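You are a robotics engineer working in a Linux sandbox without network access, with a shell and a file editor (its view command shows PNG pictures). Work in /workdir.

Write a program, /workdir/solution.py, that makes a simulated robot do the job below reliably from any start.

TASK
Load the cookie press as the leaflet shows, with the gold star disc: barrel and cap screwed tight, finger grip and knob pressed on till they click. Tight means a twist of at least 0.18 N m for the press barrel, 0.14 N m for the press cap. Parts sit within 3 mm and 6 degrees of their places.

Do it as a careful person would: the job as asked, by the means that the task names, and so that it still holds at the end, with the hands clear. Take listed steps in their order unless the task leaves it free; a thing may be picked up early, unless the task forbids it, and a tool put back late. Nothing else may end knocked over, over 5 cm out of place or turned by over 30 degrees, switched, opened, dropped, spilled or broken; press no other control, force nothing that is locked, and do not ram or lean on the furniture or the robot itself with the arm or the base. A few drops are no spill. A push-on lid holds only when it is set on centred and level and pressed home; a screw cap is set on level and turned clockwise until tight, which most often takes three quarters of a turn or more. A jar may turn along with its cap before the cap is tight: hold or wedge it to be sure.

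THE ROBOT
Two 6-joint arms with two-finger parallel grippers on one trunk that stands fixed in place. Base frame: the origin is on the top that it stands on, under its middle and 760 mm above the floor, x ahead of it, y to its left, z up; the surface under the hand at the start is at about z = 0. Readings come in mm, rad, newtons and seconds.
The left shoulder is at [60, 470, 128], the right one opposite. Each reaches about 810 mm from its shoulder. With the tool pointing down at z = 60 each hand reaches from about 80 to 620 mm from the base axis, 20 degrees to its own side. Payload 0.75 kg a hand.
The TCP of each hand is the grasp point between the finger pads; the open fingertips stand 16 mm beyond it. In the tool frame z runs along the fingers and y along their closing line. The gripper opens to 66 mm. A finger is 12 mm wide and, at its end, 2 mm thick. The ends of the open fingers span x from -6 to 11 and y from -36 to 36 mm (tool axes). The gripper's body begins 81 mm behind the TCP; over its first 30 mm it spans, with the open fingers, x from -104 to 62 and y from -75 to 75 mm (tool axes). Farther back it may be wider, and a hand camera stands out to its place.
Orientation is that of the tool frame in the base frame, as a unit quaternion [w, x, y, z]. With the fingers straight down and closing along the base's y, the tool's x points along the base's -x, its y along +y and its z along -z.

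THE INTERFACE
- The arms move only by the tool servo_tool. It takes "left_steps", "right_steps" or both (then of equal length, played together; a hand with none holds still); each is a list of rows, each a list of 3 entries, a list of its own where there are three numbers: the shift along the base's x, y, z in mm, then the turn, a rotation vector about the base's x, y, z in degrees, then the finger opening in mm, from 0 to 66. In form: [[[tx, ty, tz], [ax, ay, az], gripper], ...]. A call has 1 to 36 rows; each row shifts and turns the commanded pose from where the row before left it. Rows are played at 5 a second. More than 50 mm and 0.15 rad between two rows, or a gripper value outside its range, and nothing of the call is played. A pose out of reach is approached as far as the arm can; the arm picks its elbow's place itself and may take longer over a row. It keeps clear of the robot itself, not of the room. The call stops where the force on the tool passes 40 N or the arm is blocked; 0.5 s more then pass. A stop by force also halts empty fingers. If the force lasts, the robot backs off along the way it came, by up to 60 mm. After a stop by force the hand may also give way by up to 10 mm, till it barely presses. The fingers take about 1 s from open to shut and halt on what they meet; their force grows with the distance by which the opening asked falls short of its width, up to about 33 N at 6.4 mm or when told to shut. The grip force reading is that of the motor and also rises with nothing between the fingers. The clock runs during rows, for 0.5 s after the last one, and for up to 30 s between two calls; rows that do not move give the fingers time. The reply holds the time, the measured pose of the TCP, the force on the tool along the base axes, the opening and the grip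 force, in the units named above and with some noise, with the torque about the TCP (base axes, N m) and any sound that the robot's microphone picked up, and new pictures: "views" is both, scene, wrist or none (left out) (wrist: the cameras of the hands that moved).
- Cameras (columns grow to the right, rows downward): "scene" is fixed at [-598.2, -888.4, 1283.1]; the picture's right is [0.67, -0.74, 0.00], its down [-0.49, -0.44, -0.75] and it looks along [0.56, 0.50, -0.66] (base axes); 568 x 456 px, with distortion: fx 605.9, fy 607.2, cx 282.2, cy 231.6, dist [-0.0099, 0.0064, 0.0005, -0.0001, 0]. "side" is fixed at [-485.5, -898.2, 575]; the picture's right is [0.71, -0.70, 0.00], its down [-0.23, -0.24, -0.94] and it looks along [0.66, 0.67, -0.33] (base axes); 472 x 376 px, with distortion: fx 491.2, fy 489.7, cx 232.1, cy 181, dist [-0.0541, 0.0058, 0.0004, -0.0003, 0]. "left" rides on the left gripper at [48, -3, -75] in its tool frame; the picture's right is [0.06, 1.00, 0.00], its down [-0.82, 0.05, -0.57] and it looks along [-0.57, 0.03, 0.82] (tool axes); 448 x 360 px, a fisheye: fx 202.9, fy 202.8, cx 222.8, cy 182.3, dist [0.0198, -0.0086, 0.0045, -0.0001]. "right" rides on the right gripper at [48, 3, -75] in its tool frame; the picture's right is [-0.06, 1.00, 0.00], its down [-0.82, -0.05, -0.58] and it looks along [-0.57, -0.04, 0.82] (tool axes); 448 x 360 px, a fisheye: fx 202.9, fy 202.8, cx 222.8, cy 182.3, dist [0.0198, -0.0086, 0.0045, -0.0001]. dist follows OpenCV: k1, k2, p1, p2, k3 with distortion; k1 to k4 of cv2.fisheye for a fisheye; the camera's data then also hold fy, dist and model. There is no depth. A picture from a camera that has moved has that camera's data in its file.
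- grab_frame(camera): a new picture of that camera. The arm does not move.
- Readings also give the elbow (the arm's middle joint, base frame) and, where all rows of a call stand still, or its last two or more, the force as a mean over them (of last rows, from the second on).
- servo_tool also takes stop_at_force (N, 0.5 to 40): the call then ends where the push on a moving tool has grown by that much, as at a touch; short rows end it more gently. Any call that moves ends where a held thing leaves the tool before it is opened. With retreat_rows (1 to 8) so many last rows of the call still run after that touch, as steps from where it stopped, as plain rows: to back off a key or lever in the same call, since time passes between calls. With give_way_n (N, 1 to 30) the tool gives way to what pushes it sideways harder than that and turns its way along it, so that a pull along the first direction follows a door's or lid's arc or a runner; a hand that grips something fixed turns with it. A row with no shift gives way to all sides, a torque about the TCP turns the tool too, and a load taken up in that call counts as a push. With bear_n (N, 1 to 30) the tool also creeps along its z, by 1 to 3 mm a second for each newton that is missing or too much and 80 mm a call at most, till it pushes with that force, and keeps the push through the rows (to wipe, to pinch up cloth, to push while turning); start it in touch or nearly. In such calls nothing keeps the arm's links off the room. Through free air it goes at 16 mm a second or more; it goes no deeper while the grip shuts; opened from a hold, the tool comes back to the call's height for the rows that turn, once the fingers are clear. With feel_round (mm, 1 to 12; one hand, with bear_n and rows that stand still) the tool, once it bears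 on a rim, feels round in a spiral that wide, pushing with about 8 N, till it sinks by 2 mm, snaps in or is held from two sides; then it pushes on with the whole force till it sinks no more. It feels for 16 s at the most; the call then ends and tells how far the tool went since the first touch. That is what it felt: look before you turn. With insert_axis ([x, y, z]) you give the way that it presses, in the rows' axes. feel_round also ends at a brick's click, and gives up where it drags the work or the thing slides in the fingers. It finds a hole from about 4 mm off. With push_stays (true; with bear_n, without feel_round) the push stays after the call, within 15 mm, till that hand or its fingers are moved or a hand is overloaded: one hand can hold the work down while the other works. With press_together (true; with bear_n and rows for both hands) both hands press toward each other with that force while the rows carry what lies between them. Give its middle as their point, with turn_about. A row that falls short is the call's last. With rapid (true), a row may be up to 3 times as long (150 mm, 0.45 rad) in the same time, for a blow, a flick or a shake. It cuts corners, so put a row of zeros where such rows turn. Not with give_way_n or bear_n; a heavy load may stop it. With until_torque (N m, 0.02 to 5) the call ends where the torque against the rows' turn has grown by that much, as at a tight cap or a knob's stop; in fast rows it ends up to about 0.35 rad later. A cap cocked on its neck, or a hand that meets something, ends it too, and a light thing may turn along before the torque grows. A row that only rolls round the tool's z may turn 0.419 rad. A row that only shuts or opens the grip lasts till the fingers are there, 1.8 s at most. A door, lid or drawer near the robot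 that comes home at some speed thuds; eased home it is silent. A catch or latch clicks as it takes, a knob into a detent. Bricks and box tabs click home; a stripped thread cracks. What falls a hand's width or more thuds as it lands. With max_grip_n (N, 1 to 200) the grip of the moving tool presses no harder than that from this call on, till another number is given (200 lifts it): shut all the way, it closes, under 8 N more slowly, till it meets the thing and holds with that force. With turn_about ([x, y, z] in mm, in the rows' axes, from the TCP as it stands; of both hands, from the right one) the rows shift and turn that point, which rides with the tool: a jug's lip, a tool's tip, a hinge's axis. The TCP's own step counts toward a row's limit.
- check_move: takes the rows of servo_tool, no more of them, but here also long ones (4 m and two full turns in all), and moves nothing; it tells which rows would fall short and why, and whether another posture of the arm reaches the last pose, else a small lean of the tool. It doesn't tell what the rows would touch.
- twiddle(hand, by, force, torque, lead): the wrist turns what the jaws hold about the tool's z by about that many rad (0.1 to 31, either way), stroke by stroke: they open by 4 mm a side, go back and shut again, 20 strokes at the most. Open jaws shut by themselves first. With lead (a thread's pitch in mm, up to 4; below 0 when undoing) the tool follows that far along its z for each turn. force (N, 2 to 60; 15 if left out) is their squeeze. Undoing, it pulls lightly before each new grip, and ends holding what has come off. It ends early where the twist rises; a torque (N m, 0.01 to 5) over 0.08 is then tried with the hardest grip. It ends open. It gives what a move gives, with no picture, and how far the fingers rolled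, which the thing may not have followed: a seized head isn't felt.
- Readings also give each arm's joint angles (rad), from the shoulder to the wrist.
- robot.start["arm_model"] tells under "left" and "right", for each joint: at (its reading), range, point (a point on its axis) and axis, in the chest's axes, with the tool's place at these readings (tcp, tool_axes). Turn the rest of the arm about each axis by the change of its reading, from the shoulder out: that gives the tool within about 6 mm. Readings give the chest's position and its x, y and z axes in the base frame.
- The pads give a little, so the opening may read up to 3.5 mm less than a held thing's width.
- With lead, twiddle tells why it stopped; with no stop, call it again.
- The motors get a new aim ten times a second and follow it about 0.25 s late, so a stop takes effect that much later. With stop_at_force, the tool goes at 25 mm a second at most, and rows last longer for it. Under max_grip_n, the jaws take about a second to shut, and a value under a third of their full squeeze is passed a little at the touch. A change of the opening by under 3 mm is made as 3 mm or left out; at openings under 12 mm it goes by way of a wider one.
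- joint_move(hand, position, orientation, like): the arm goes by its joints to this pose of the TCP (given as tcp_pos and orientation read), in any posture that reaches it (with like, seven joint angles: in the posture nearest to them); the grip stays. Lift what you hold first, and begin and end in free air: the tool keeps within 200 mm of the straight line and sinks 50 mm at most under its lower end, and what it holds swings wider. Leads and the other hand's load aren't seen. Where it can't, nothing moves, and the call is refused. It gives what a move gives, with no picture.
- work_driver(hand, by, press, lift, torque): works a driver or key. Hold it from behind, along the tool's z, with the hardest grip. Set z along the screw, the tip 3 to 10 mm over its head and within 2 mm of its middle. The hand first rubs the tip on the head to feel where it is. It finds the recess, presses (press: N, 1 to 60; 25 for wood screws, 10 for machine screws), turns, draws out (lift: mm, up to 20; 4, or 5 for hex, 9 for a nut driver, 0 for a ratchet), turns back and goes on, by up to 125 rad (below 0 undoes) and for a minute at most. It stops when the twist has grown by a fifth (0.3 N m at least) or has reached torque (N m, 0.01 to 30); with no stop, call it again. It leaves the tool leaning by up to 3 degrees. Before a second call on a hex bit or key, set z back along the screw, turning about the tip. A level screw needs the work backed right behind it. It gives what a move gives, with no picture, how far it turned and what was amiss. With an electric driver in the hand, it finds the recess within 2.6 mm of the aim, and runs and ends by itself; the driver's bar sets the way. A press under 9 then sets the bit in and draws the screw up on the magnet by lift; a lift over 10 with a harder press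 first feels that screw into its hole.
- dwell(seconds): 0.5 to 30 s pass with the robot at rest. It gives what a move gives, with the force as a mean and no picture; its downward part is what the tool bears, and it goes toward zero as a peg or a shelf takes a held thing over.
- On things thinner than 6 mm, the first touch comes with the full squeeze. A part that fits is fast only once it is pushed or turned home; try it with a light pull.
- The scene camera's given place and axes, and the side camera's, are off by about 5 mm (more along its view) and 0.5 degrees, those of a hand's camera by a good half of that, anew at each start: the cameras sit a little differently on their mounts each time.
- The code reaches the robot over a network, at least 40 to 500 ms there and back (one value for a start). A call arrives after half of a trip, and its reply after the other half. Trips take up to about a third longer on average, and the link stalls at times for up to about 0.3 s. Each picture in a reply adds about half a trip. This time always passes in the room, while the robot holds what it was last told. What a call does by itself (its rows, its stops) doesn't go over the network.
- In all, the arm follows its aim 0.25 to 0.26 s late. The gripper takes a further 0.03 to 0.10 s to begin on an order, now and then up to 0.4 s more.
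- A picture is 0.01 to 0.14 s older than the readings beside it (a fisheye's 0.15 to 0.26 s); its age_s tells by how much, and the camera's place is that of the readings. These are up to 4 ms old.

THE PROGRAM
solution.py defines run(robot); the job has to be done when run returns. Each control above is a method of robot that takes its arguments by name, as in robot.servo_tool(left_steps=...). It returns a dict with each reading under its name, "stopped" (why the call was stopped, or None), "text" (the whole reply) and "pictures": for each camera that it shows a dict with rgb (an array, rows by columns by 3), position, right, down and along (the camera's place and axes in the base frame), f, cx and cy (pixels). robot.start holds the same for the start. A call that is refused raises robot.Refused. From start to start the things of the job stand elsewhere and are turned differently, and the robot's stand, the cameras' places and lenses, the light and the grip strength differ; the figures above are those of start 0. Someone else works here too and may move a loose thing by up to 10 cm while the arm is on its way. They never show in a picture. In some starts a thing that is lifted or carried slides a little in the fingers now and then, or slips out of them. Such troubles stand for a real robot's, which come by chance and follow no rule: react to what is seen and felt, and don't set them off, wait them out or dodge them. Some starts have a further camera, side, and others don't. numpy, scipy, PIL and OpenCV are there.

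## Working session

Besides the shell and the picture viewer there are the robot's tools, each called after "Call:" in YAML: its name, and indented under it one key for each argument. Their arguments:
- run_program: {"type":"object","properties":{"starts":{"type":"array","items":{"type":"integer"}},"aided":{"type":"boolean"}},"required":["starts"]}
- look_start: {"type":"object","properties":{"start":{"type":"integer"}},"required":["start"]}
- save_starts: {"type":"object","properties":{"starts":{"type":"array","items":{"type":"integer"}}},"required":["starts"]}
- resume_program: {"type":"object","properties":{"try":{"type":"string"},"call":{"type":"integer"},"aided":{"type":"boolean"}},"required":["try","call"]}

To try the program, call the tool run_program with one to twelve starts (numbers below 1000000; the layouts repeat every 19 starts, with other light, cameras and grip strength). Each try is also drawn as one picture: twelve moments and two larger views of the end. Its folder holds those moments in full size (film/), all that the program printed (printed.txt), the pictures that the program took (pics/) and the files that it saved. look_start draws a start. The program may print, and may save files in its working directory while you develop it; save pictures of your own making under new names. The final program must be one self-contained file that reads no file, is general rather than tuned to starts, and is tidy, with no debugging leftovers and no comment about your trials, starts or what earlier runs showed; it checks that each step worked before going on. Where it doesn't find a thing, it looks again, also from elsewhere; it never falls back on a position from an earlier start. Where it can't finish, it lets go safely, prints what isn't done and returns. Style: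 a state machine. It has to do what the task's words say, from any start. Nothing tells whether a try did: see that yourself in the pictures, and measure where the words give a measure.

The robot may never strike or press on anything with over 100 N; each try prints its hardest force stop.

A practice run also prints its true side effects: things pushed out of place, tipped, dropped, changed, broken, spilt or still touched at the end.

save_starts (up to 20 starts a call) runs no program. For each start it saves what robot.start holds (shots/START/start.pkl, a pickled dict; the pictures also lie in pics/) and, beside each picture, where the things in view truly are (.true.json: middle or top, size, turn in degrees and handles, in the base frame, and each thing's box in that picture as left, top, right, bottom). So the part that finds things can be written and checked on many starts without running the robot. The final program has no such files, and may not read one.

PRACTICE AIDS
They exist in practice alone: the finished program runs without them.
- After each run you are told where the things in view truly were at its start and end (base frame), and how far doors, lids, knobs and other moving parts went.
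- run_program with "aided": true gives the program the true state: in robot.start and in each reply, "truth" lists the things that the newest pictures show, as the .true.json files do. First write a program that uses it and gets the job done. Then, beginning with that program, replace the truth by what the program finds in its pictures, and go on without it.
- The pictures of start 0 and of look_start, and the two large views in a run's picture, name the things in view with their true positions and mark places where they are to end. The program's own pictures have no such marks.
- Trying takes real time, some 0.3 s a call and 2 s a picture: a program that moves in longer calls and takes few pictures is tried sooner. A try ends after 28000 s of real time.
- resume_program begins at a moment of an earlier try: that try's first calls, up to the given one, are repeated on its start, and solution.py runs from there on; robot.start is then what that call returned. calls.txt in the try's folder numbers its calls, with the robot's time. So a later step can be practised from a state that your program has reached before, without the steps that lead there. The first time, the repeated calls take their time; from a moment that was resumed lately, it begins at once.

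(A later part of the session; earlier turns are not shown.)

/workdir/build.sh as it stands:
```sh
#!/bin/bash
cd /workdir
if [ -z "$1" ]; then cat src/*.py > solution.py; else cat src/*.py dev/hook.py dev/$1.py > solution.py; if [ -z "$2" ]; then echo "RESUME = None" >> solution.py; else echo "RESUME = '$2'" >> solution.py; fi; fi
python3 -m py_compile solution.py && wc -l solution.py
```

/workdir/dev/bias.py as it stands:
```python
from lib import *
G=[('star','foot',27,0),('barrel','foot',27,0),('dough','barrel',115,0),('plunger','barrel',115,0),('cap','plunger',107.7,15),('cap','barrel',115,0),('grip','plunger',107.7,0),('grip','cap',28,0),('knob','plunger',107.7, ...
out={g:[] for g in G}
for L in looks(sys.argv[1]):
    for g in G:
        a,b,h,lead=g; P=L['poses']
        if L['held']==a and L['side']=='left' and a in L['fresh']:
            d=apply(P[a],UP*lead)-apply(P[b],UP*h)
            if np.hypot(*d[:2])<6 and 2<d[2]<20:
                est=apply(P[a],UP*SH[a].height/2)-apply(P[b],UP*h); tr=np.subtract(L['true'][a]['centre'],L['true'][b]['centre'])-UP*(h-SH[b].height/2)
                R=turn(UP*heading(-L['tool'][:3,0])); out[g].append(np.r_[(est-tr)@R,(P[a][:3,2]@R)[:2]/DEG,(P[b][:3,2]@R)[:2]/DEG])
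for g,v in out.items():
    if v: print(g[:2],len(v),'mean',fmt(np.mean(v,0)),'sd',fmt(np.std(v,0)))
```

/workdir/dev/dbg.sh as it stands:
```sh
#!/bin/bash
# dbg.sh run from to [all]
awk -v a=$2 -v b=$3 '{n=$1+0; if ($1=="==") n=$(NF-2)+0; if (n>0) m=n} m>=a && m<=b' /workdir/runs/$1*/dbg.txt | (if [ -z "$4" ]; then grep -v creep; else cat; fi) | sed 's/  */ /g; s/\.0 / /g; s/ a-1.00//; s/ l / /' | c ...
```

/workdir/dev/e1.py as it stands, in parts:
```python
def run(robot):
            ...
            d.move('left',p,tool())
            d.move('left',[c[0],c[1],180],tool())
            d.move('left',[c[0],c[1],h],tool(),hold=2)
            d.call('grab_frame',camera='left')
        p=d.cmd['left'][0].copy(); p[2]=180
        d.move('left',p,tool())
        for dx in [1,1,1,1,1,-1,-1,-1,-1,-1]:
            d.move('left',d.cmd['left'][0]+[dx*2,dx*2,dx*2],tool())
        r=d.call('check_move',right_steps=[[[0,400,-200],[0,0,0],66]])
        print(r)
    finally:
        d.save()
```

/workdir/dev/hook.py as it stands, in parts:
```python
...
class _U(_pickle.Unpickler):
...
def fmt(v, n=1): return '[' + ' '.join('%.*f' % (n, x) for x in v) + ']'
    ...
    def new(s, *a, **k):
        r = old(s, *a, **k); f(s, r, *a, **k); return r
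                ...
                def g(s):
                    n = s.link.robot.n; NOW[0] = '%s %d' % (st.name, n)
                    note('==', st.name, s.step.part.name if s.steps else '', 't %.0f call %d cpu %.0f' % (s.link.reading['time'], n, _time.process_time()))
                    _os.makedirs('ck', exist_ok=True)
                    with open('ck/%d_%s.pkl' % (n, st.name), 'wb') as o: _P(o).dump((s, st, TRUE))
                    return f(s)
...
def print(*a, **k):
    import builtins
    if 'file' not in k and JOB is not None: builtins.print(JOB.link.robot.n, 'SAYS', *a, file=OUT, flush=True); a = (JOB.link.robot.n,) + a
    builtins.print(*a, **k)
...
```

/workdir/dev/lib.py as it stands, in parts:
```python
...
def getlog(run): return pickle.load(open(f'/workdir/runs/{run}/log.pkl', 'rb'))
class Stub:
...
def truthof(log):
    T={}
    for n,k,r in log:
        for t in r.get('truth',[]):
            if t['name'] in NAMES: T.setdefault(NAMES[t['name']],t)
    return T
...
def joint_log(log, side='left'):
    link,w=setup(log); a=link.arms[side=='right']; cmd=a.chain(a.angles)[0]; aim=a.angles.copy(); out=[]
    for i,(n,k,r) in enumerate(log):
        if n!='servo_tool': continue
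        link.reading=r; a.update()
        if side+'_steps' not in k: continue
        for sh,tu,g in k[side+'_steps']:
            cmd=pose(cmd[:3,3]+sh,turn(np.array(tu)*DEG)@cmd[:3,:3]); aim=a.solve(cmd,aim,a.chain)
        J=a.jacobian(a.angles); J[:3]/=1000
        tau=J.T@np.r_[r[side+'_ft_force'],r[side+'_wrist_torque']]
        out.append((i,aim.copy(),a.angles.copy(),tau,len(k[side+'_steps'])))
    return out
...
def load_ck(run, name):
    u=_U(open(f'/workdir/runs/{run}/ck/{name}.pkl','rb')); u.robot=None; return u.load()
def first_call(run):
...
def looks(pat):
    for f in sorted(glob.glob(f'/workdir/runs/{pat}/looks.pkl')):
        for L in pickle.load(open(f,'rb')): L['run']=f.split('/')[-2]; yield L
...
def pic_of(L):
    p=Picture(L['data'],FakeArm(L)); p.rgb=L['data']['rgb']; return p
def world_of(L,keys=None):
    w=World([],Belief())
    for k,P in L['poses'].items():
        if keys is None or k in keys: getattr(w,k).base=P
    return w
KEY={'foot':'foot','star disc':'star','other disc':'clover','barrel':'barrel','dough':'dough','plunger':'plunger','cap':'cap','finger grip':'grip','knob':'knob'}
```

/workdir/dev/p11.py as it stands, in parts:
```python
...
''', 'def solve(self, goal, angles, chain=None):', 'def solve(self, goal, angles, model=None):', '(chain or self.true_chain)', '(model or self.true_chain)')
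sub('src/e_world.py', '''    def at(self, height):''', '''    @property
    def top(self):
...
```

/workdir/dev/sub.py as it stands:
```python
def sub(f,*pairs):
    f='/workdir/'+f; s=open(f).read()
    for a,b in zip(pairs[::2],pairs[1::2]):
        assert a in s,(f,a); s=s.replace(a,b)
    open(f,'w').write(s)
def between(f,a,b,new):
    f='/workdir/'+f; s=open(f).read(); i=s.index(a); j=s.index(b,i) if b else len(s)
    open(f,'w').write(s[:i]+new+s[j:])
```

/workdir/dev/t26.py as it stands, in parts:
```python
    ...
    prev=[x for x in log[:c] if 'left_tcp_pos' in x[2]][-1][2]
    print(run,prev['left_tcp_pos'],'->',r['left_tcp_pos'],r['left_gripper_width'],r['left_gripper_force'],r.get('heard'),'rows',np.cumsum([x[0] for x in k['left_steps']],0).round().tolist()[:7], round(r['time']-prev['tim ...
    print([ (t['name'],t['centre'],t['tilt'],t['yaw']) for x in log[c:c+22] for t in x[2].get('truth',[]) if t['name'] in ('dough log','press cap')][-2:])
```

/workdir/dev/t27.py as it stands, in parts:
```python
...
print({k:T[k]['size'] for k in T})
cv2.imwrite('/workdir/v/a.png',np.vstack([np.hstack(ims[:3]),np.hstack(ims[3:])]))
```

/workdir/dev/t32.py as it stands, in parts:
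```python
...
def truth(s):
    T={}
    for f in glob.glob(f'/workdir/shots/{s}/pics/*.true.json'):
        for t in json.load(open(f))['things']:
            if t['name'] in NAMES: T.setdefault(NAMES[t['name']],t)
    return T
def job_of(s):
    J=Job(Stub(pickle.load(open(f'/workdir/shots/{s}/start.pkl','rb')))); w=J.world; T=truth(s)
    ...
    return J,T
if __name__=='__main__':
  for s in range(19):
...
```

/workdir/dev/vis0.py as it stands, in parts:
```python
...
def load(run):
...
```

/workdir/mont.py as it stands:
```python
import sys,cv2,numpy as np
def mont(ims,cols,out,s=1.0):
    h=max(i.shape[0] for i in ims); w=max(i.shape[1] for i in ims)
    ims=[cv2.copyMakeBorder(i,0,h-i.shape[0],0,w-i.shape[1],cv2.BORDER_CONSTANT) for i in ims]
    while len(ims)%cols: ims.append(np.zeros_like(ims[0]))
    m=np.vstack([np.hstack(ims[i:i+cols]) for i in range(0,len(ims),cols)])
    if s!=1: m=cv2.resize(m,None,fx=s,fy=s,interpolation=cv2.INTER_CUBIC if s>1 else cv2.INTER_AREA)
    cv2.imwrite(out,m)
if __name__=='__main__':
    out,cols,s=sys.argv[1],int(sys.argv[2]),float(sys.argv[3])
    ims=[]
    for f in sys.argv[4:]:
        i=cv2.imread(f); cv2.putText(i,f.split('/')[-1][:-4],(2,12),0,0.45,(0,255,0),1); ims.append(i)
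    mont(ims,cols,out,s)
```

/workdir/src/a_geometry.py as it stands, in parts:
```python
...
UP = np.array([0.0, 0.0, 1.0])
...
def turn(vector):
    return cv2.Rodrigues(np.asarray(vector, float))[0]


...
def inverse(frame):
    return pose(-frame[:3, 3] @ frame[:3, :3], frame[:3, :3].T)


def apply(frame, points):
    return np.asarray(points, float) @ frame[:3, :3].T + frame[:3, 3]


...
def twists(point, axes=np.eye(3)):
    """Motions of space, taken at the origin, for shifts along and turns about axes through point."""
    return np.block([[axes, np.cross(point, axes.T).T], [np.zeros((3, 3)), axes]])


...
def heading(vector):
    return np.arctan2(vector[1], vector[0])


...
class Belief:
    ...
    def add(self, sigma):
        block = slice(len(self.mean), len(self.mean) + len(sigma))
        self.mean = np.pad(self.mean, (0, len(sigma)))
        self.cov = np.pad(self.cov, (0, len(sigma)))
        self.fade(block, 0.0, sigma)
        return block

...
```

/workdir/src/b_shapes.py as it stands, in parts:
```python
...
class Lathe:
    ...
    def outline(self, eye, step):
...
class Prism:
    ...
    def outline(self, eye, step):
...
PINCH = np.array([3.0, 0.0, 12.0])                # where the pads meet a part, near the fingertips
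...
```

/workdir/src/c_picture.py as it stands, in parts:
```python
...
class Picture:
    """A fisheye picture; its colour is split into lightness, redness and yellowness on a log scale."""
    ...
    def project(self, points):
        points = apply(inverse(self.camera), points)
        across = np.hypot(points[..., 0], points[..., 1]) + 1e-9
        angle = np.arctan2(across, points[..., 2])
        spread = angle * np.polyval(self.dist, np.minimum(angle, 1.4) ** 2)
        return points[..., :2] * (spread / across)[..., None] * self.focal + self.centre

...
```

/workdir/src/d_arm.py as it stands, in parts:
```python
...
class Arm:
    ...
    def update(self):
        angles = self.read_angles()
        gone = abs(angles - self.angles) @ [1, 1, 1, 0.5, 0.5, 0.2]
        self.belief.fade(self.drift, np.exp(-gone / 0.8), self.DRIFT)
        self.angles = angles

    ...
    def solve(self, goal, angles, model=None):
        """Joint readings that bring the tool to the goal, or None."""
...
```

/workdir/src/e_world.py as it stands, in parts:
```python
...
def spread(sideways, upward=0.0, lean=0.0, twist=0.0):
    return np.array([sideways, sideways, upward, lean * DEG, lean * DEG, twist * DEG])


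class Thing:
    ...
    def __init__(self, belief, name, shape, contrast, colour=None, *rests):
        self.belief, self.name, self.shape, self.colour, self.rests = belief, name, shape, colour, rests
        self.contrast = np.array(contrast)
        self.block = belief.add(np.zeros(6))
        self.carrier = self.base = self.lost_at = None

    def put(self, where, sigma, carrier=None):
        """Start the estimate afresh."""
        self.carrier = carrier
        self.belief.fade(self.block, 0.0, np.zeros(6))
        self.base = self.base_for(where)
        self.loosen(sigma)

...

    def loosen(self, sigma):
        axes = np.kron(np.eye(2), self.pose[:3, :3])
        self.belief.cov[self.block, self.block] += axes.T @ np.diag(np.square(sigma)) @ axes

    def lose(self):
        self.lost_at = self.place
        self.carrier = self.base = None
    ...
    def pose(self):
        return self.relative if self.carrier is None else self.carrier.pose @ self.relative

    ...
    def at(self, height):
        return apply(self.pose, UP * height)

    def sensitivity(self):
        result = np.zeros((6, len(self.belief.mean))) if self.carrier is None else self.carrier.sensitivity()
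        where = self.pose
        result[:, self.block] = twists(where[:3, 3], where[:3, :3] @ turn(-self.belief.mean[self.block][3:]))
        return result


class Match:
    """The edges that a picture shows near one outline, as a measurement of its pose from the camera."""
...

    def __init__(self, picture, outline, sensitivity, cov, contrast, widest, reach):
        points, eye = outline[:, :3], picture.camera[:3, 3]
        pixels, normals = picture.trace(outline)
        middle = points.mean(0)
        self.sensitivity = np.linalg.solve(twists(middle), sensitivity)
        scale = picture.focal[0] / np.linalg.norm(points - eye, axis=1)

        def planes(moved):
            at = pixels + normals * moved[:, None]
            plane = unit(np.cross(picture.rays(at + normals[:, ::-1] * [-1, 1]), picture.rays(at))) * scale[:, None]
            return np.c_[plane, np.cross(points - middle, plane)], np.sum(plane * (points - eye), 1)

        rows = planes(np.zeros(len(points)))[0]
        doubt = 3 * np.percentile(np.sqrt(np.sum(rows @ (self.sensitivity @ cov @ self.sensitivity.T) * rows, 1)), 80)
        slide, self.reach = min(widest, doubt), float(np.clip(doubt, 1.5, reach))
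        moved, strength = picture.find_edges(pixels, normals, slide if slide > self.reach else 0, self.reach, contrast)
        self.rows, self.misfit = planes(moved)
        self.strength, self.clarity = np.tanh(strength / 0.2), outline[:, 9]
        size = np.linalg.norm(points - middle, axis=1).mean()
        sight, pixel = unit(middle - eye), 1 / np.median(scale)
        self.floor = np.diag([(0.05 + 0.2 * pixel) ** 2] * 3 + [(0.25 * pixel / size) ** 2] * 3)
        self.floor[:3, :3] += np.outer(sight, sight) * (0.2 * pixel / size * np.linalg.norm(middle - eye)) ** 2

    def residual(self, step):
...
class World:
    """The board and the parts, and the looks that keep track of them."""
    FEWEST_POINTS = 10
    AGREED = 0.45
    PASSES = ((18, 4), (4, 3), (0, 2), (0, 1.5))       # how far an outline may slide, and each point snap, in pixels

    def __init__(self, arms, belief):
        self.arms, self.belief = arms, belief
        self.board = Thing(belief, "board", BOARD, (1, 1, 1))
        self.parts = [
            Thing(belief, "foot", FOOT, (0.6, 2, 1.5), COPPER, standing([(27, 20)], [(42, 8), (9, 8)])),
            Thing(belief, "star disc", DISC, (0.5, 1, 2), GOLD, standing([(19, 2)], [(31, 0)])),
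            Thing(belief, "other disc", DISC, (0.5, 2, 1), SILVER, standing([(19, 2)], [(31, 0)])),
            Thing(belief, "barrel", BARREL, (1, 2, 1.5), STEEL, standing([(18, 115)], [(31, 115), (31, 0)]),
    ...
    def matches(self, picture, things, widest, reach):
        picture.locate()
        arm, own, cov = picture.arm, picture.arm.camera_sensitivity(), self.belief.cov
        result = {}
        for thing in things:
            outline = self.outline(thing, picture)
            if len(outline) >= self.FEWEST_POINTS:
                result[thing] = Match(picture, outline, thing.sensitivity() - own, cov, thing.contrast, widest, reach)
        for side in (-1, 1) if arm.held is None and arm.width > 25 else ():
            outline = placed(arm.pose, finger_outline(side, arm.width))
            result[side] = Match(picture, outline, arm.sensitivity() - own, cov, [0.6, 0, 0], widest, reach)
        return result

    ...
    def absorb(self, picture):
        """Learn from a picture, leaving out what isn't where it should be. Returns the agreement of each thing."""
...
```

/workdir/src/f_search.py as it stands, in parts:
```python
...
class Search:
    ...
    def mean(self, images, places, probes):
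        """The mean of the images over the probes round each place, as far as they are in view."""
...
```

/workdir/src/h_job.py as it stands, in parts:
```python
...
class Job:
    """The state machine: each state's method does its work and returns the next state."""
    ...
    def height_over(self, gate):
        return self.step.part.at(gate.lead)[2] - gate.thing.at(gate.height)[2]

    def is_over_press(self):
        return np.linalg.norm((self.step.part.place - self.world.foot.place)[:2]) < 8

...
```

```bash
cd /workdir/dev && python3 - <<'EOF'
from sub import *
sub('dev/t32.py','''    return T
def job_of''','''    for f in glob.glob('/workdir/runs/019*/log.pkl'):
        if int(f.split('start')[1].split('/')[0])%19==s: T=truthof(pickle.load(open(f,'rb')))
    if 'board' not in T:
        c=np.mean([t['centre'] for t in T.values()],0); T['board']=dict(centre=np.add(T['foot']['centre'],[20,0,0]) if 'foot' in T else c,yaw=90)
    if 'foot' not in T: T['foot']=dict(centre=np.add(T['board']['centre'],[-20,0,0]),yaw=0)
    return T
def job_of''')
EOF
(OMP_NUM_THREADS=1 python3 t32.py > /tmp/o32.txt &  OMP_NUM_THREADS=1 python3 t33.py 0; wait; cat /tmp/o32.txt)
```

```text
0 9s barr90:NONE doug90:l49(-20>70)2 plun100:r133(-40>60)2 cap90:r45(-40>50)2 fing180:r44(-40>60)2 knob90:r35(-30>60)1
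1 9s doug90:l22(-20>70)2 cap90:r14(-50>40)2 fing180:r13(50>-50)2 knob90:r82(-30>60)1
2 7s barr90:l64(-20>70)2 doug90:NONE plun100:NONE cap90:NONE fing180:l55(-30>70)2 knob90:r20(-30>60)1
3 18s barr90:l88(-20>70)2 doug90:l5(-20>70)2 plun100:NONE cap90:r64(-30>60)3 fing180:r15(50>-50)2 knob180:r16(60>-40)2
4 7s barr90:NONE doug90:l41(-20>70)2 cap90:r8(-40>50)2 fing180:l49(-40>60)2 knob90:NONE
5 4s doug90:l6(-20>70)2 plun100:NONE cap90:NONE fing180:l39(-30>70)2 knob90:r21(-30>60)1
6 24s barr90:l15(-30>60)2 doug90:l41(-20>70)2 cap143:l55(-30>70)3 fing180:r25(50>-50)2 knob90:r82(-30>60)1
7 9s barr90:l90(-20>70)2 doug90:l6(-20>70)2 plun100:NONE cap90:r6(50>-40)3 fing180:l36(-30>70)2 knob90:r19(-30>60)1
8 18s barr90:l56(-20>70)2 doug90:l108(-20>70)2 plun100:NONE cap90:l69(-30>60)NOWAY fing180:l69(-30>70)2 knob90:r101(-30>60)1
9 9s barr90:l106(-20>70)2 doug90:l54(-20>70)2 plun100:NONE cap143:r6(50>-50)2 fing180:r27(-40>60)2 knob90:r26(-30>60)1
10 13s barr90:NONE doug90:l49(-20>70)2 plun100:NONE cap90:r31(-40>50)2 fing180:l38(-30>70)3 knob180:r16(60>-40)3
11 8s barr90:l76(-20>70)2 doug90:l34(-20>70)2 plun100:NONE cap143:NONE fing180:l57(-30>70)2 knob90:r36(-40>50)1
12 7s barr90:l78(-20>70)2 doug90:l35(-20>70)2 plun100:NONE cap90:r22(-40>50)2 fing180:l26(50>-50)2 knob90:r38(-30>60)1
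13 14s barr90:l11(-20>70)3 doug90:l29(-20>70)2 cap90:r9(-40>50)1 fing180:l43(-40>60)NOWAY knob90:r31(-30>60)1
14 12s barr90:NONE doug90:l29(-20>70)2 plun100:l84(-30>70)3 cap90:r5(50>-40)2 fing180:l17(50>-50)2 knob90:r105(-30>60)1
15 6s barr90:l5(-30>60)2 doug90:l5(-20>70)2 cap90:NONE fing180:l23(50>-50)2 knob90:r68(-30>60)1
16 13s doug90:l103(-20>70)2 cap180:r5(50>-50)2 fing180:l31(-30>70)2 knob90:r71(-30>60)1
17 6s barr90:NONE doug90:l5(-20>70)2 plun100:NONE cap143:r9(-40>60)2 fing180:l62(-30>70)2 knob90:r58(-30>60)1
18 11s barr90:l90(-20>70)2 doug90:l13(-20>70)2 plun100:NONE cap90:r24(-40>50)2 fing180:l44(-40>60)2 knob68:l11(28>-40)1
0 4.4s star:0/l0 barr:0/l0 doug:0/l0 plun:4/l30 cap:1/l10 fing:11/l20 knob:7/l40
1 missing {'clover'}
1 5.0s star:2/l0 barr:0/l0 doug:0/l0 plun:2/l20 cap:0/l0 fing:11/l20 knob:7/l30
2 4.9s star:0/l0 barr:0/l0 doug:0/l0 plun:2/l20 cap:0/l0 fing:13/l20 knob:7/l30
3 missing {'clover'}
3 5.3s star:1/l0 barr:0/l0 doug:0/l0 plun:2/l20 cap:0/l0 fing:11/l20 knob:8/l30
4 6.3s star:0/l0 barr:0/l0 doug:0/l0 plun:0/l10 cap:0/l0 fing:13/l20 knob:2/l20
5 4.6s star:0/l0 barr:0/l0 doug:0/l0 plun:3/l20 cap:0/l0 fing:12/l20 knob:4/l30
6 missing {'clover'}
6 5.3s star:1/l0 barr:0/l0 doug:0/l0 plun:0/l10 cap:0/l0 fing:10/l20 knob:2/l20
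7 4.0s star:0/l0 barr:0/l0 doug:0/l0 plun:4/l30 cap:1/l10 fing:13/l20 knob:7/l40
8 5.8s star:0/l0 barr:0/l0 doug:0/l0 plun:0/l0 cap:0/l0 fing:12/l20 knob:2/l20
9 missing {'clover'}
9 4.8s star:0/l0 barr:0/l0 doug:0/l0 plun:2/l20 cap:0/l0 fing:12/l20 knob:4/l30
10 missing {'clover'}
10 5.0s star:0/l0 barr:0/l0 doug:0/l0 plun:0/l10 cap:0/l0 fing:12/l20 knob:2/l20
11 5.8s star:0/l0 barr:0/l0 doug:0/l0 plun:0/l0 cap:0/l0 fing:13/l20 knob:1/l10
12 missing {'clover'}
12 4.9s star:0/l0 barr:0/l0 doug:0/l0 plun:1/l10 cap:0/l0 fing:11/l20 knob:3/l20
13 5.1s star:1/l0 barr:0/l0 doug:0/l0 plun:0/l10 cap:0/l0 fing:12/l20 knob:2/l20
14 5.6s star:0/l0 barr:0/l0 doug:0/l0 plun:0/l10 cap:0/l0 fing:12/l20 knob:2/l20
15 missing {'clover'}
15 4.9s star:0/l0 barr:1/l0 doug:0/l0 plun:1/l10 cap:1/l0 fing:11/l20 knob:2/l20
16 5.2s star:0/l0 barr:0/l0 doug:0/l0 plun:1/l10 cap:0/l0 fing:12/l20 knob:2/l20
17 missing {'clover'}
17 4.8s star:2/l0 barr:0/l0 doug:0/l0 plun:2/l20 cap:0/l0 fing:10/l20 knob:8/l30
18 missing {'clover'}
18 5.8s star:0/l0 barr:0/l0 doug:0/l0 plun:0/l0 cap:0/l0 fing:11/l20 knob:1/l10
```

```bash
cd /workdir && ./build.sh e11
```

```text
1939 solution.py
```

Call:
run_program:
  starts: [21,24]
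  aided: true

```text
start 21: the program ran to its end; ended at 783 s after 624 calls; force stops 0; side effects: none; picture: runs/020_start21/film.png
truly, at the start (base frame, mm): cookie press foot middle [221.0, 48.0, 26.0], turned -86.0 degrees; star disc middle [148.0, 143.0, 21.0], turned -86.0 degrees; dough log middle [256.0, 251.0, 51.0], turned -86.0 degrees; press plunger middle [309.0, -71.0, 66.0], turned -86.0 degrees; press barrel middle [292.0, 168.0, 70.0], turned -86.0 degrees; press cap middle [179.0, -66.0, 26.0], turned -86.0 degrees; finger grip middle [325.0, 55.0, 18.0], turned -86.0 degrees; plunger knob middle [275.0, -154.0, 28.0], turned -86.0 degrees; wire bail middle [354.0, 442.0, 299.0], turned to 0.0 degrees (shut 0.0, open 115.0); bottle stopper middle [354.0, 442.0, 305.0], turned 22.0 degrees; glass water bottle middle [354.0, 442.0, 153.0], turned 22.0 degrees; cup of rice middle [339.0, -504.0, 26.0], turned 2.0 degrees; cream jug middle [501.0, -589.0, 73.0], turned -158.0 degrees; beach stone middle [494.0, 454.0, 160.0], turned -149.0 degrees; orange half middle [304.0, -370.0, 28.0], turned 2.0 degrees; orange half middle [364.0, -333.0, 28.0], turned 2.0 degrees
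truly, at the end (base frame, mm): cookie press foot middle [217.0, 68.0, 26.0], turned -172.0 degrees; star disc middle [217.0, 69.0, 25.0], turned 136.0 degrees; dough log middle [217.0, 70.0, 65.0], turned -153.0 degrees; press plunger middle [217.0, 68.0, 158.0], turned -140.0 degrees; press barrel middle [217.0, 68.0, 83.0], turned -48.0 degrees; press cap middle [217.0, 68.0, 143.0], turned 3.0 degrees; finger grip middle [217.0, 68.0, 151.0], turned 94.0 degrees; plunger knob middle [217.0, 68.0, 216.0], turned -110.0 degrees; orange half middle [302.0, -300.0, 28.0], turned 2.0 degrees; orange half middle [304.0, -370.0, 28.0], turned 2.0 degrees; orange half middle [364.0, -333.0, 28.0], turned 2.0 degrees; fruit plate middle [323.0, -334.0, 11.0], turned 2.0 degrees; wire bail middle [354.0, 442.0, 299.0], turned to 0.0 degrees (shut 0.0, open 115.0); bottle stopper middle [354.0, 442.0, 305.0], turned 22.0 degrees; clover disc middle [142.0, 232.0, 21.0], turned -86.0 degrees; cup of rice middle [339.0, -504.0, 26.0], turned 2.0 degrees
truly, parts that move: wire bail turns from 0 (shut) to 115 (open) degrees: 0 at the start, 0 to 0 on the way, 0 at the end

start 24: the program ran to its end; ended at 1267 s after 840 calls; force stops 0; side effects: none; picture: runs/020_start24/film.png
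truly, at the start (base frame, mm): cookie press foot middle [222.0, 36.0, 26.0], turned -100.0 degrees; star disc middle [176.0, 146.0, 21.0], turned -100.0 degrees; dough log middle [307.0, 224.0, 51.0], turned -100.0 degrees; press plunger middle [279.0, -101.0, 66.0], turned -100.0 degrees; press barrel middle [321.0, 135.0, 70.0], turned -100.0 degrees; press cap middle [154.0, -64.0, 26.0], turned -100.0 degrees; finger grip middle [326.0, 17.0, 18.0], turned -100.0 degrees; plunger knob middle [225.0, -173.0, 28.0], turned -100.0 degrees; bottle stopper middle [421.0, 384.0, 305.0], turned 13.0 degrees; wire bail middle [421.0, 384.0, 299.0], turned to 0.0 degrees (shut 0.0, open 115.0); baking board middle [242.0, 32.0, 10.0], turned -100.0 degrees; glass water bottle middle [421.0, 384.0, 153.0], turned 13.0 degrees; beach stone middle [560.0, 374.0, 160.0], turned -158.0 degrees; clover disc middle [192.0, 234.0, 21.0], turned -100.0 degrees; beach stone middle [603.0, 391.0, 149.0], turned -58.0 degrees; glass globe vase middle [584.0, 323.0, 122.0], turned -7.0 degrees
truly, at the end (base frame, mm): cookie press foot middle [217.0, 45.0, 26.0], turned 164.0 degrees; star disc middle [219.0, 45.0, 25.0], turned 125.0 degrees; dough log middle [219.0, 46.0, 65.0], turned -133.0 degrees; press plunger middle [218.0, 45.0, 158.0], turned -104.0 degrees; press barrel middle [217.0, 45.0, 83.0], turned -66.0 degrees; press cap middle [217.0, 45.0, 143.0], turned 36.0 degrees; finger grip middle [220.0, 42.0, 160.0], turned -44.0 degrees; plunger knob middle [226.0, -173.0, 28.0], turned -100.0 degrees; orange half middle [254.0, -341.0, 28.0], turned -7.0 degrees; orange half middle [245.0, -410.0, 28.0], turned -7.0 degrees; fruit plate middle [270.0, -378.0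, 11.0], turned -7.0 degrees; orange half middle [310.0, -383.0, 28.0], turned -7.0 degrees; clover disc middle [192.0, 234.0, 21.0], turned -100.0 degrees; cup of rice middle [258.0, -548.0, 26.0], turned -7.0 degrees; glass water bottle middle [421.0, 384.0, 153.0], turned 13.0 degrees; baking board middle [242.0, 32.0, 10.0], turned -100.0 degrees
truly, parts that move: wire bail turns from 0 (shut) to 115 (open) degrees: 0 at the start, 0 to 0 on the way, 0 at the end
687 Setback: the finger grip doesn't go onto the cap.
693 Setback: the finger grip isn't on the cap.
717 Setback: the finger grip isn't in sight.
741 Setback: the finger grip isn't in sight.
765 Setback: the finger grip isn't in sight.
789 Setback: the finger grip isn't in sight.
813 Setback: the finger grip isn't in sight.
837 Setback: the finger grip isn't in sight.
840 Not done: the finger grip isn't fitted.
840 Not done: the knob isn't fitted.
```

```bash
cd /workdir; grep "==" runs/020_start24/dbg.txt | grep -i "grip" | head -5; dev/dbg.sh 020_start24 440 695 | grep look | sed 's/LOW.*rel/rel/' | cut -c1-170; cd dev; OMP_NUM_THREADS=1 python3 bias.py '020_start24';OMP_NUM_THREADS=1 python3 bias.py '020_start21'
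```

```text
== PLAN finger grip t 574 call 441 cpu 38
== PICK finger grip t 574 call 441 cpu 38
== CARRY finger grip t 602 call 458 cpu 41
== FIT finger grip t 612 call 465 cpu 43
== RECOVER finger grip t 824 call 687 cpu 53
441 look cap [218.2 49.5 130.1] t0.4 a0.78 (true [217 46 129] y36 t0) barrel [218.2 49.2 26.0] t0 a0.75 (true [217 46 26] y-66 t0) 
446 look grip [327.3 21.4 12.1] t0 a0.74 (true [326 17 12] y-100 t0) 
448 look grip [327.3 21.6 12.1] t0 a0.69 (true [326 17 12] y-100 t0) 
454 look grip [327.3 21.6 12.1] t0 a0.64 (true [326 17 12] y-100 t0) 
456 look grip [326.3 22 12.0] t0.2 a0.63 (true [325 17 12] y-100 t0) cap [218.4 49.5 129.0] t0 (true [217 46 129] y36 t0) rel [5.2 -0.3 17.3 -19.5 0.1]
458 look grip [326.2 23.8 34.7] t0.7 a0.76 (true [325 19 34] y-100 t1) cap [218.4 49.5 129.0] t0 (true [217 46 129] y36 t0) rel [5.4 -0.2 16.8 -19.6 -0.1]
460 look grip [325.9 22.8 248.2] t0.4 a0.72 (true [324 17 247] y-100 t0) cap [218.3 49.5 129.0] t0 a0.87 (true [217 46 129] y36 t0) rel [5.5 0 16.4 -19.7 0.1]
462 look grip [270.9 39.1 242.5] t4.6 a0.84 (true [270 34 237] y-72 t4) cap [218.3 49.5 129.1] t0 a0.79 (true [217 46 129] y36 t0) rel [5.9 0 15.9 -19.9 0.2]
464 look grip [216.8 50.9 243.1] t0 a0.86 (true [216 46 241] y-46 t0) cap [218.3 49.5 129.1] t0 a0.82 (true [217 46 129] y36 t0) rel [6 0 15.8 -19.9 0.2]
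465 look grip [216.8 51 243.2] t0.1 a0.86 (true [216 46 241] y-46 t0) cap [218.4 49.5 129.1] t0 a0.80 (true [217 46 129] y36 t0) rel [6 0 15.7 -19.9 0.1]
467 look grip [217.1 49.4 227.7] t0.2 a0.85 (true [217 45 226] y-46 t0) cap [218.4 49.5 129.1] t0 a0.86 (true [217 46 129] y36 t0) rel [6.1 0 15.7 -19.9 0.1]
473 look grip [218.3 49.7 216.0] t0.2 a0.79 (true [218 45 214] y-45 t0) cap [218.3 49.5 129.2] t0 a0.91 (true [217 46 129] y36 t0) rel [6.1 0 15.6 -19.9 0.1]
488 look grip [217.7 50.2 173.7] t0.2 a0.82 (true [217 45 172] y-45 t0) cap [218.3 49.5 129.2] t0.1 a0.92 (true [217 46 129] y36 t0) rel [6.4 0.1 15.2 -20.1 0.1]
495 look grip [218.3 49.7 159.8] t0.2 a0.80 (true [218 45 157] y-45 t0) cap [218.3 49.5 129.3] t0.1 a0.94 (true [217 46 129] y36 t0) rel [6.5 0.1 15 -20.2 0.1]
498 look grip [217.5 49.7 167.6] t0.6 a0.79 (true [217 45 165] y-46 t0) cap [218.4 49.1 129.4] t0.1 a0.93 (true [217 46 129] y36 t0) rel [6.7 0.1 14.7 -20.6 0.1]
503 look grip [217.6 48.7 160.3] t0.5 a0.80 (true [217 44 157] y-46 t1) cap [218.4 49.2 129.4] t0.1 a0.92 (true [217 46 129] y36 t0) rel [6.7 0.1 14.6 -20.6 0.1]
513 look grip [217.9 49.1 170.2] t0.2 a0.79 (true [218 44 167] y-46 t1) cap [218.4 49.3 129.4] t0.1 a0.93 (true [217 46 129] y36 t0) rel [6.7 0.2 14.5 -20.8 -0.1]
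518 look grip [218.3 50 161.6] t1.7 a0.79 (true [218 45 159] y-45 t1) cap [218.3 49.4 129.5] t0.1 a0.97 (true [217 46 129] y36 t0) rel [6.7 0.2 14.5 -20.9 -0.2]
528 look grip [218.6 51.2 168.9] t0.2 a0.79 (true [219 46 166] y-46 t1) cap [218.2 49.4 129.5] t0.1 a0.94 (true [217 46 129] y36 t0) rel [6.8 0.2 14.5 -21.1 -0.2]
533 look grip [218.1 49.3 161.5] t1.6 a0.77 (true [218 44 159] y-45 t1) cap [218.2 49.4 129.5] t0.1 a0.97 (true [217 46 129] y36 t0) rel [6.8 0.2 14.5 -21.1 -0.3]
556 look grip [218.4 50.3 166.3] t0.4 a0.80 (true [219 45 164] y-45 t1) cap [218.4 49 129.6] t0.1 a0.97 (true [217 46 129] y36 t0) rel [6.8 0.1 14.5 -21.3 -0.2]
559 look grip [218.5 49.9 161.8] t0.3 a0.76 (true [219 45 159] y-46 t1) cap [218.3 49.1 129.6] t0.1 a0.94 (true [217 46 129] y36 t0) rel [6.8 0.2 14.4 -21.3 -0.3]
571 look grip [216 49.5 169.2] t0.9 a0.83 (true [216 44 166] y-45 t1) cap [218.2 49.1 129.6] t0.1 a0.95 (true [217 46 129] y36 t0) rel [6.9 0.1 14.5 -21.1 0.2]
577 look grip [219.1 50 161.4] t1.4 a0.81 (true [219 45 159] y-45 t1) cap [218.1 49.1 129.6] t0.1 a0.95 (true [217 46 129] y36 t0) rel [6.9 0.1 14.4 -21.2 0.2]
592 look grip [218.5 49.9 167.2] t0.6 a0.80 (true [219 45 165] y-46 t0) cap [218 48.9 129.6] t0.1 a0.97 (true [217 46 129] y36 t0) rel [6.9 0.1 14.5 -21.3 0.0]
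598 look grip [217.5 48.6 161.1] t0.2 a0.79 (true [218 43 158] y-46 t1) cap [218.1 48.9 129.6] t0.1 a0.97 (true [217 46 129] y36 t0) rel [6.9 0.1 14.4 -21.4 -0.0]
614 look grip [217.5 48.2 168.7] t0.2 a0.79 (true [218 43 166] y-45 t1) cap [218.1 48.8 129.7] t0.1 a0.95 (true [217 45 129] y36 t0) rel [6.8 0.1 14.5 -21.5 -0.1]
619 look grip [217.3 49.8 161.2] t1 a0.79 (true [217 44 159] y-45 t0) cap [218.1 48.9 129.7] t0.1 a0.96 (true [217 45 129] y36 t0) rel [6.9 0.1 14.4 -21.6 -0.2]
623 look grip [216.7 49.2 167.4] t0.3 a0.81 (true [217 44 165] y-45 t1) cap [218.3 48.8 129.7] t0.1 a0.98 (true [217 45 129] y36 t0) rel [6.9 0.1 14.4 -21.5 -0.1]
628 look grip [219.1 48.8 161.7] t0.7 a0.80 (true [219 43 158] y-46 t2) cap [218.2 48.7 129.7] t0.1 a0.93 (true [217 45 129] y36 t0) rel [6.9 0.1 14.4 -21.5 -0.1]
639 look grip [220.3 49 167.8] t0.2 a0.80 (true [220 43 165] y-45 t1) cap [218.2 49 129.7] t0.1 a0.96 (true [217 45 129] y36 t0) rel [6.9 0.1 14.4 -21.7 -0.1]
644 look grip [217.4 48.1 161.2] t1.4 a0.80 (true [217 43 158] y-45 t1) cap [218.2 48.9 129.7] t0.1 a0.97 (true [217 45 129] y36 t0) rel [6.9 0.1 14.4 -21.7 -0.1]
654 look grip [215.9 48.9 167.1] t0.6 a0.81 (true [216 43 164] y-46 t1) cap [218.2 48.9 129.7] t0.1 a0.94 (true [217 45 129] y36 t0) rel [7 0.1 14.3 -21.7 0.1]
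659 look grip [219.3 50.1 162.2] t0.5 a0.78 (true [220 44 159] y-46 t1) cap [218.2 48.8 129.7] t0.1 a0.97 (true [217 45 129] y36 t0) rel [7 0.1 14.3 -21.7 -0.1]
669 look grip [218.8 50.1 170.7] t0.2 a0.81 (true [219 44 168] y-46 t1) cap [218.3 49 129.8] t0.1 a0.92 (true [217 45 129] y36 t0) rel [7 0.1 14.3 -21.8 -0.1]
675 look grip [220 48.1 161.1] t1.2 a0.79 (true [220 42 159] y-45 t0) cap [218.2 48.9 129.8] t0.1 a0.99 (true [217 45 129] y36 t0) rel [7 0.1 14.4 -21.8 -0.1]
692 look grip [218.4 48.6 154.8] t0.1 a0.44 (true [220 42 136] y-44 t21) cap [218.4 48.6 129.8] t0.1 a0.73 (true [217 45 129] y36 t0) 
693 look grip [218.3 48.7 154.8] t0.1 a0.43 (true [220 42 136] y-44 t21) cap [218.3 48.7 129.8] t0.1 a0.74 (true [217 45 129] y36 t0) 
('star', 'foot') 2 mean [-0.9 -0.5 1.6 -0.2 0.1 -0.0 -0.0] sd [0.0 0.1 0.0 0.0 0.0 0.0 0.0]
('barrel', 'foot') 1 mean [-0.3 -0.2 0.2 -0.4 -0.1 0.0 0.0] sd [0.0 0.0 0.0 0.0 0.0 0.0 0.0]
('dough', 'barrel') 2 mean [-0.3 0.4 -0.5 0.6 0.1 -0.1 -0.0] sd [0.2 0.5 0.1 0.2 0.0 0.0 0.0]
('plunger', 'barrel') 2 mean [-0.3 0.1 -0.6 -0.0 -0.1 -0.1 -0.0] sd [0.2 0.1 0.0 0.4 0.1 0.0 0.0]
('cap', 'plunger') 2 mean [0.1 -0.0 0.8 -0.0 -0.1 0.0 0.5] sd [0.1 0.1 0.0 0.0 0.1 0.0 0.0]
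('cap', 'barrel') 1 mean [0.2 0.3 0.9 0.2 -0.1 0.0 0.0] sd [0.0 0.0 0.0 0.0 0.0 0.0 0.0]
('grip', 'plunger') 2 mean [-1.4 -0.1 1.6 -0.0 0.0 -0.0 -0.3] sd [0.0 0.2 0.1 0.2 0.0 0.0 0.0]
('grip', 'cap') 24 mean [-2.2 -0.2 1.5 0.4 -0.0 -0.1 0.0] sd [0.5 0.3 0.3 0.6 0.3 0.0 0.0]
('star', 'foot') 2 mean [-0.0 0.3 1.1 -0.1 -0.0 -0.0 0.0] sd [0.2 0.0 0.0 0.2 0.1 0.0 0.0]
('barrel', 'foot') 2 mean [0.1 -0.6 1.2 -0.1 0.0 0.0 0.0] sd [0.2 0.0 0.2 0.2 0.1 0.0 0.0]
('dough', 'barrel') 2 mean [0.4 -0.5 -0.4 0.2 0.1 -0.1 -0.0] sd [0.5 0.2 0.1 0.2 0.1 0.0 0.0]
('plunger', 'barrel') 2 mean [-0.6 0.2 -0.1 0.1 0.0 -0.1 -0.0] sd [0.0 0.3 0.2 0.4 0.1 0.0 0.0]
('cap', 'plunger') 2 mean [-0.7 -0.4 0.8 0.2 0.0 0.1 0.3] sd [0.0 0.0 0.4 0.1 0.1 0.0 0.0]
('cap', 'barrel') 2 mean [-0.5 -0.0 1.1 -0.1 0.2 0.1 0.0] sd [0.5 0.4 0.1 0.2 0.2 0.0 0.0]
('grip', 'plunger') 2 mean [0.4 0.5 0.7 0.2 0.1 0.2 -0.2] sd [0.0 0.1 0.2 0.3 0.1 0.0 0.0]
('grip', 'cap') 4 mean [-0.0 0.4 -0.2 -0.0 0.0 -0.0 0.0] sd [0.4 0.1 0.4 0.2 0.2 0.0 0.0]
('knob', 'plunger') 2 mean [0.8 -0.6 2.3 0.3 0.2 -0.4 0.1] sd [0.4 0.2 0.1 0.3 0.2 0.0 0.1]
```

```bash
cd /workdir/dev && cat > raw.py <<'EOF'
# raw.py run cols x y w h zoom gamma calls...  (raw crops with thin overlay)
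from lib import *
run=sys.argv[1]; cols,x,y,w,h=map(int,sys.argv[2:7]); z=float(sys.argv[7]); gm=float(sys.argv[8]); ims=[]; cache={}
for c in sys.argv[9:]:
    r=run
    if ':' in c: r,c=c.split(':')
    if r not in cache: cache[r]={L['call']:L for L in looks(r)}
    L=cache[r][int(c.rstrip('r'))]; p=pic_of(L); W=world_of(L)
    im=cv2.resize((255*(p.rgb[y:y+h,x:x+w,::-1]/255.)**gm).astype('u1'),None,fx=z,fy=z,interpolation=cv2.INTER_CUBIC)
    if not c.endswith('r'):
        for u in p.project(np.vstack([W.outline(t,p)[:,:3] for t in W.known_parts])): cv2.circle(im,tuple(np.round(((u-[x,y]+.5)*z-.5)*16).astype(int)),16,(0,255,0),-1,cv2.LINE_AA,4)
    cv2.putText(im,c,(3,16),0,.6,(0,255,255)); ims.append(im)
ims+=[0*ims[0]]*(-len(ims)%cols)
cv2.imwrite('/workdir/v/a.png',np.vstack([np.hstack(ims[i:i+cols]) for i in range(0,len(ims),cols)]))
EOF
dev=1; ./dbg.sh 020_start21 0 2000 | grep "look grip" | cut -c1-60 | tail -4; python3 raw.py 020_start24 1 110 90 230 140 5 0.6 495 692
```

```text
494 look grip [215.2 55.9 160.5] t0 a0.65 (true [217 61 160]
504 look grip [215.1 56.7 167.1] t0.2 a0.71 (true [217 62 16
508 look grip [214.6 56.1 161.4] t0.4 a0.70 (true [216 62 16
543 look grip [213.8 61.9 146.7] t1 a0.90 (true [216 67 145]
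```

View /workdir/v/a.png

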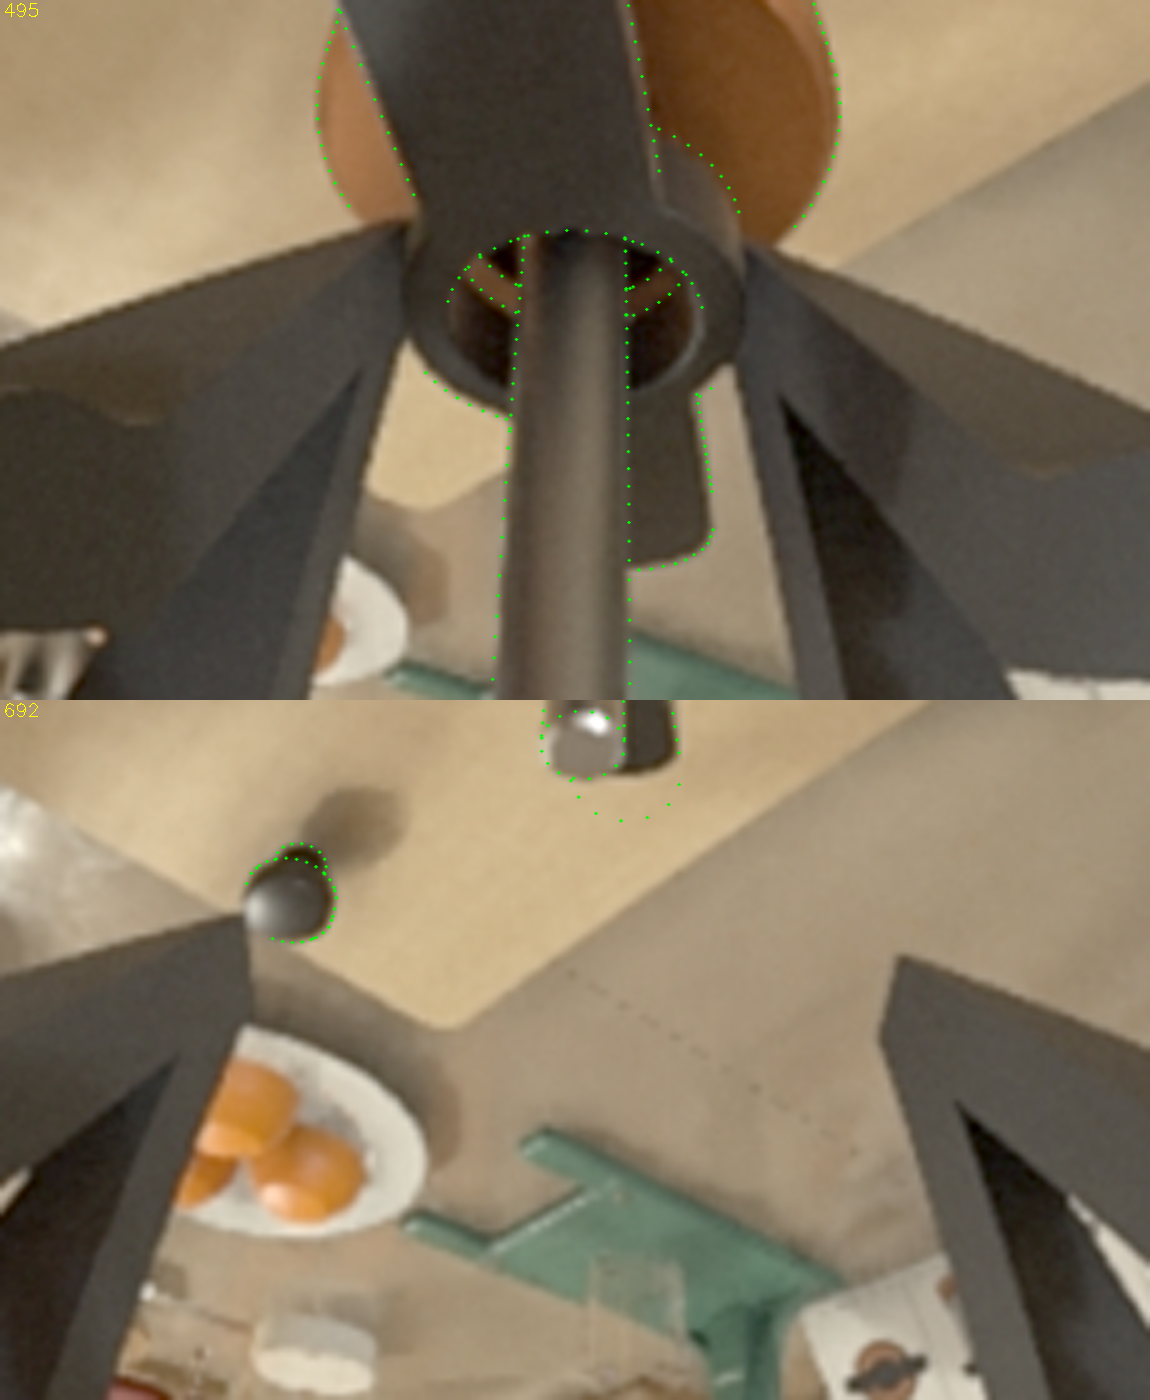

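```bash
cd /workdir/dev && python3 - <<'EOF'
from sub import *
sub('src/e_world.py','''    def loosen(self, sigma):
        axes = np.kron(np.eye(2), self.pose[:3, :3])
        self.belief.cov[self.block, self.block] += axes.T @ np.diag(np.square(sigma)) @ axes
''','''    def loosen(self, sigma):
        """Allow for shifts along and turns about the base's axes; a held thing turns about the pinch."""
        pivot = apply(self.carrier.pose, PINCH) if isinstance(self.carrier, Arm) else self.place
        motions = np.linalg.solve(twists(self.place, self.pose[:3, :3]), twists(pivot)) * sigma
        self.belief.cov[self.block, self.block] += motions @ motions.T
''',
'''    def __init__(self, picture, outline, sensitivity, cov, contrast, widest, reach):''','''    def __init__(self, picture, outline, sensitivity, cov, contrast, widest, reach, depth_doubt=0.0):''',
'''        self.floor[:3, :3] += np.outer(sight, sight) * (0.2 * pixel / size * np.linalg.norm(middle - eye)) ** 2
''','''        depth_doubt += 0.2 * pixel / size * np.linalg.norm(middle - eye)
        self.floor[:3, :3] += np.outer(sight, sight) * depth_doubt ** 2
''',
'''                result[thing] = Match(picture, outline, thing.sensitivity() - own, cov, thing.contrast, widest, reach)
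''','''                result[thing] = Match(picture, outline, thing.sensitivity() - own, cov, thing.contrast, widest, reach,
                                      self.HELD_DEPTH_DOUBT * (thing is arm.held))
''',
'''    AGREED = 0.45
''','''    AGREED = 0.45
    HELD_DEPTH_DOUBT = 8.0                             # a held part is always seen alike, so errors don't average out
''')
EOF
cat > refilter.py <<'EOF'
# refilter.py pattern parts variant...
from lib import *
import re
class U2(_U):
    def persistent_load(s,p):
        if p[0]=='g' and p[1] in('Step','Gate'): return type('X',(),{'__new__':lambda c,*a:object.__new__(c)})
        return None if p[0]=='state' else _U.persistent_load(s,p)
def revive(run,name,log):
    u=U2(open(f'/workdir/runs/{run}/ck/{name}.pkl','rb')); u.robot=None; O=u.load()[0]
    J=Job(Stub(log[0][2])); w=J.world; w.belief.mean=O.world.belief.mean; w.belief.cov=O.world.belief.cov
    old=[O.world.board]+O.world.parts; new=[w.board]+w.parts
    for o,n in zip(old,new): n.base=o.base; n.carrier=new[old.index(o.carrier)] if o.carrier is not None else None
    for o,n in zip((O.left,O.right),J.link.arms): n.angles=o.angles
    J.link.reading=O.link.reading; J.steps=J.steps[7-len(O.steps):]
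    return J
V=dict(old=(0,(.7,.7,.5,3),(.4,.7,.25)),a=(8,(.7,.7,.5,3),(.4,.7,.25)),b=(8,(.4,.3,.5,3),(.1,.5,.25)),c=(3,(.4,.3,.5,3),(.1,.5,.25)),d=(20,(.4,.2,.5,3),(.05,.4,.25)),e=(8,(.5,.1,.5,3),(.15,.15,.25)))
def go(run,log,LK,call,v):
    J=revive(run,f'{call}_PICK',log); w=J.world; st=J.step; p=st.part; a=J.left; w.HELD_DEPTH_DOUBT=v[0]; first=True; arrived=False; out=[]; k=KEY[p.name]
    if run<'020':
        for q,h in((w.barrel,14),(w.cap,103)):
            if q.carrier is not None: q.put(q.carrier.pose@pose(UP*h),spread(.15,.2,.1),q.carrier)
    for i in range(call+1,len(log)):
        n,kw,r=log[i]
        if n=='servo_tool':
            J.link.reading=r
            for x in J.link.arms: x.update()
            if r['stopped']: break
            if 'left_steps' in kw:
                o=kw['left_steps'][-1][2]
                if o==0 and a.held is None:
                    rel=inverse(a.pose)@p.pose; rel[1,3]-=apply(rel,UP*st.hold.height)[1]; p.put(a.pose@rel,spread(*v[1]),a); a.held=p; fresh=True
                if o>0 and a.held is not None: break
            elif kw['right_steps'][-1][2]==0 and w.plunger.carrier is not J.right: w.plunger.put(w.plunger.pose,spread(1,1,.5),J.right)
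        elif i in LK:
            L=LK[i]; g=st.gates[-1]
            if first: p.loosen(spread(3)); first=False
            if a.held:
                if not fresh: p.loosen(spread(*v[2]))
                fresh=False
                if not arrived and J.is_over_press(): w.foot.loosen(spread(2)); arrived=True
            w.absorb(Picture(L['data'],J.link.arms[L['side']=='right']))
            if a.held and L['side']=='left' and J.is_over_press() and 2<J.height_over(g)<20 and k in L['fresh']:
                b=KEY[g.thing.name]; est=p.at(p.shape.height/2)-g.thing.at(g.height); tr=np.subtract(L['true'][k]['centre'],L['true'][b]['centre'])-UP*g.height/2
                out.append((est-tr)@turn(UP*heading(-a.pose[:3,0])))
                if len(out)>=6: break
    return np.mean(out,0) if out else None
if __name__=='__main__':
    res={}
    for f in sorted(glob.glob(f'/workdir/runs/{sys.argv[1]}/looks.pkl')):
        run=f.split('/')[-2]; log=getlog(run); LK={L['call']:L for L in looks(run)}
        for m in re.finditer(r'== PICK (.*) t \d+ call (\d+)',open(f'/workdir/runs/{run}/dbg.txt').read()):
            k=KEY[m[1]]
            if k in sys.argv[2].split(','):
                for v in sys.argv[3:]:
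                    b=go(run,log,LK,int(m[2]),V[v])
                    if b is not None: res.setdefault((k,v),[]).append(b)
    for (k,v),b in sorted(res.items()): b=np.array(b); print(k,v,'mean',fmt(b.mean(0)),'sd',fmt(b.std(0)),'fwd',fmt(b[:,0]))
EOF
(OMP_NUM_THREADS=1 python3 refilter.py '0[12][90]_*' grip,knob old a b e > /tmp/o1.txt 2>&1 & OMP_NUM_THREADS=1 python3 refilter.py '0[12][90]_*' star,barrel,cap,plunger old b; wait; cat /tmp/o1.txt)
```

```text
Traceback (most recent call last):
  File "/workdir/dev/refilter.py", line 4, in <module>
    class U2(_U):
             ^^
NameError: name '_U' is not definedTraceback (most recent call last):
  File "/workdir/dev/refilter.py", line 4, in <module>
    class U2(_U):
             ^^
NameError: name '_U' is not defined
```

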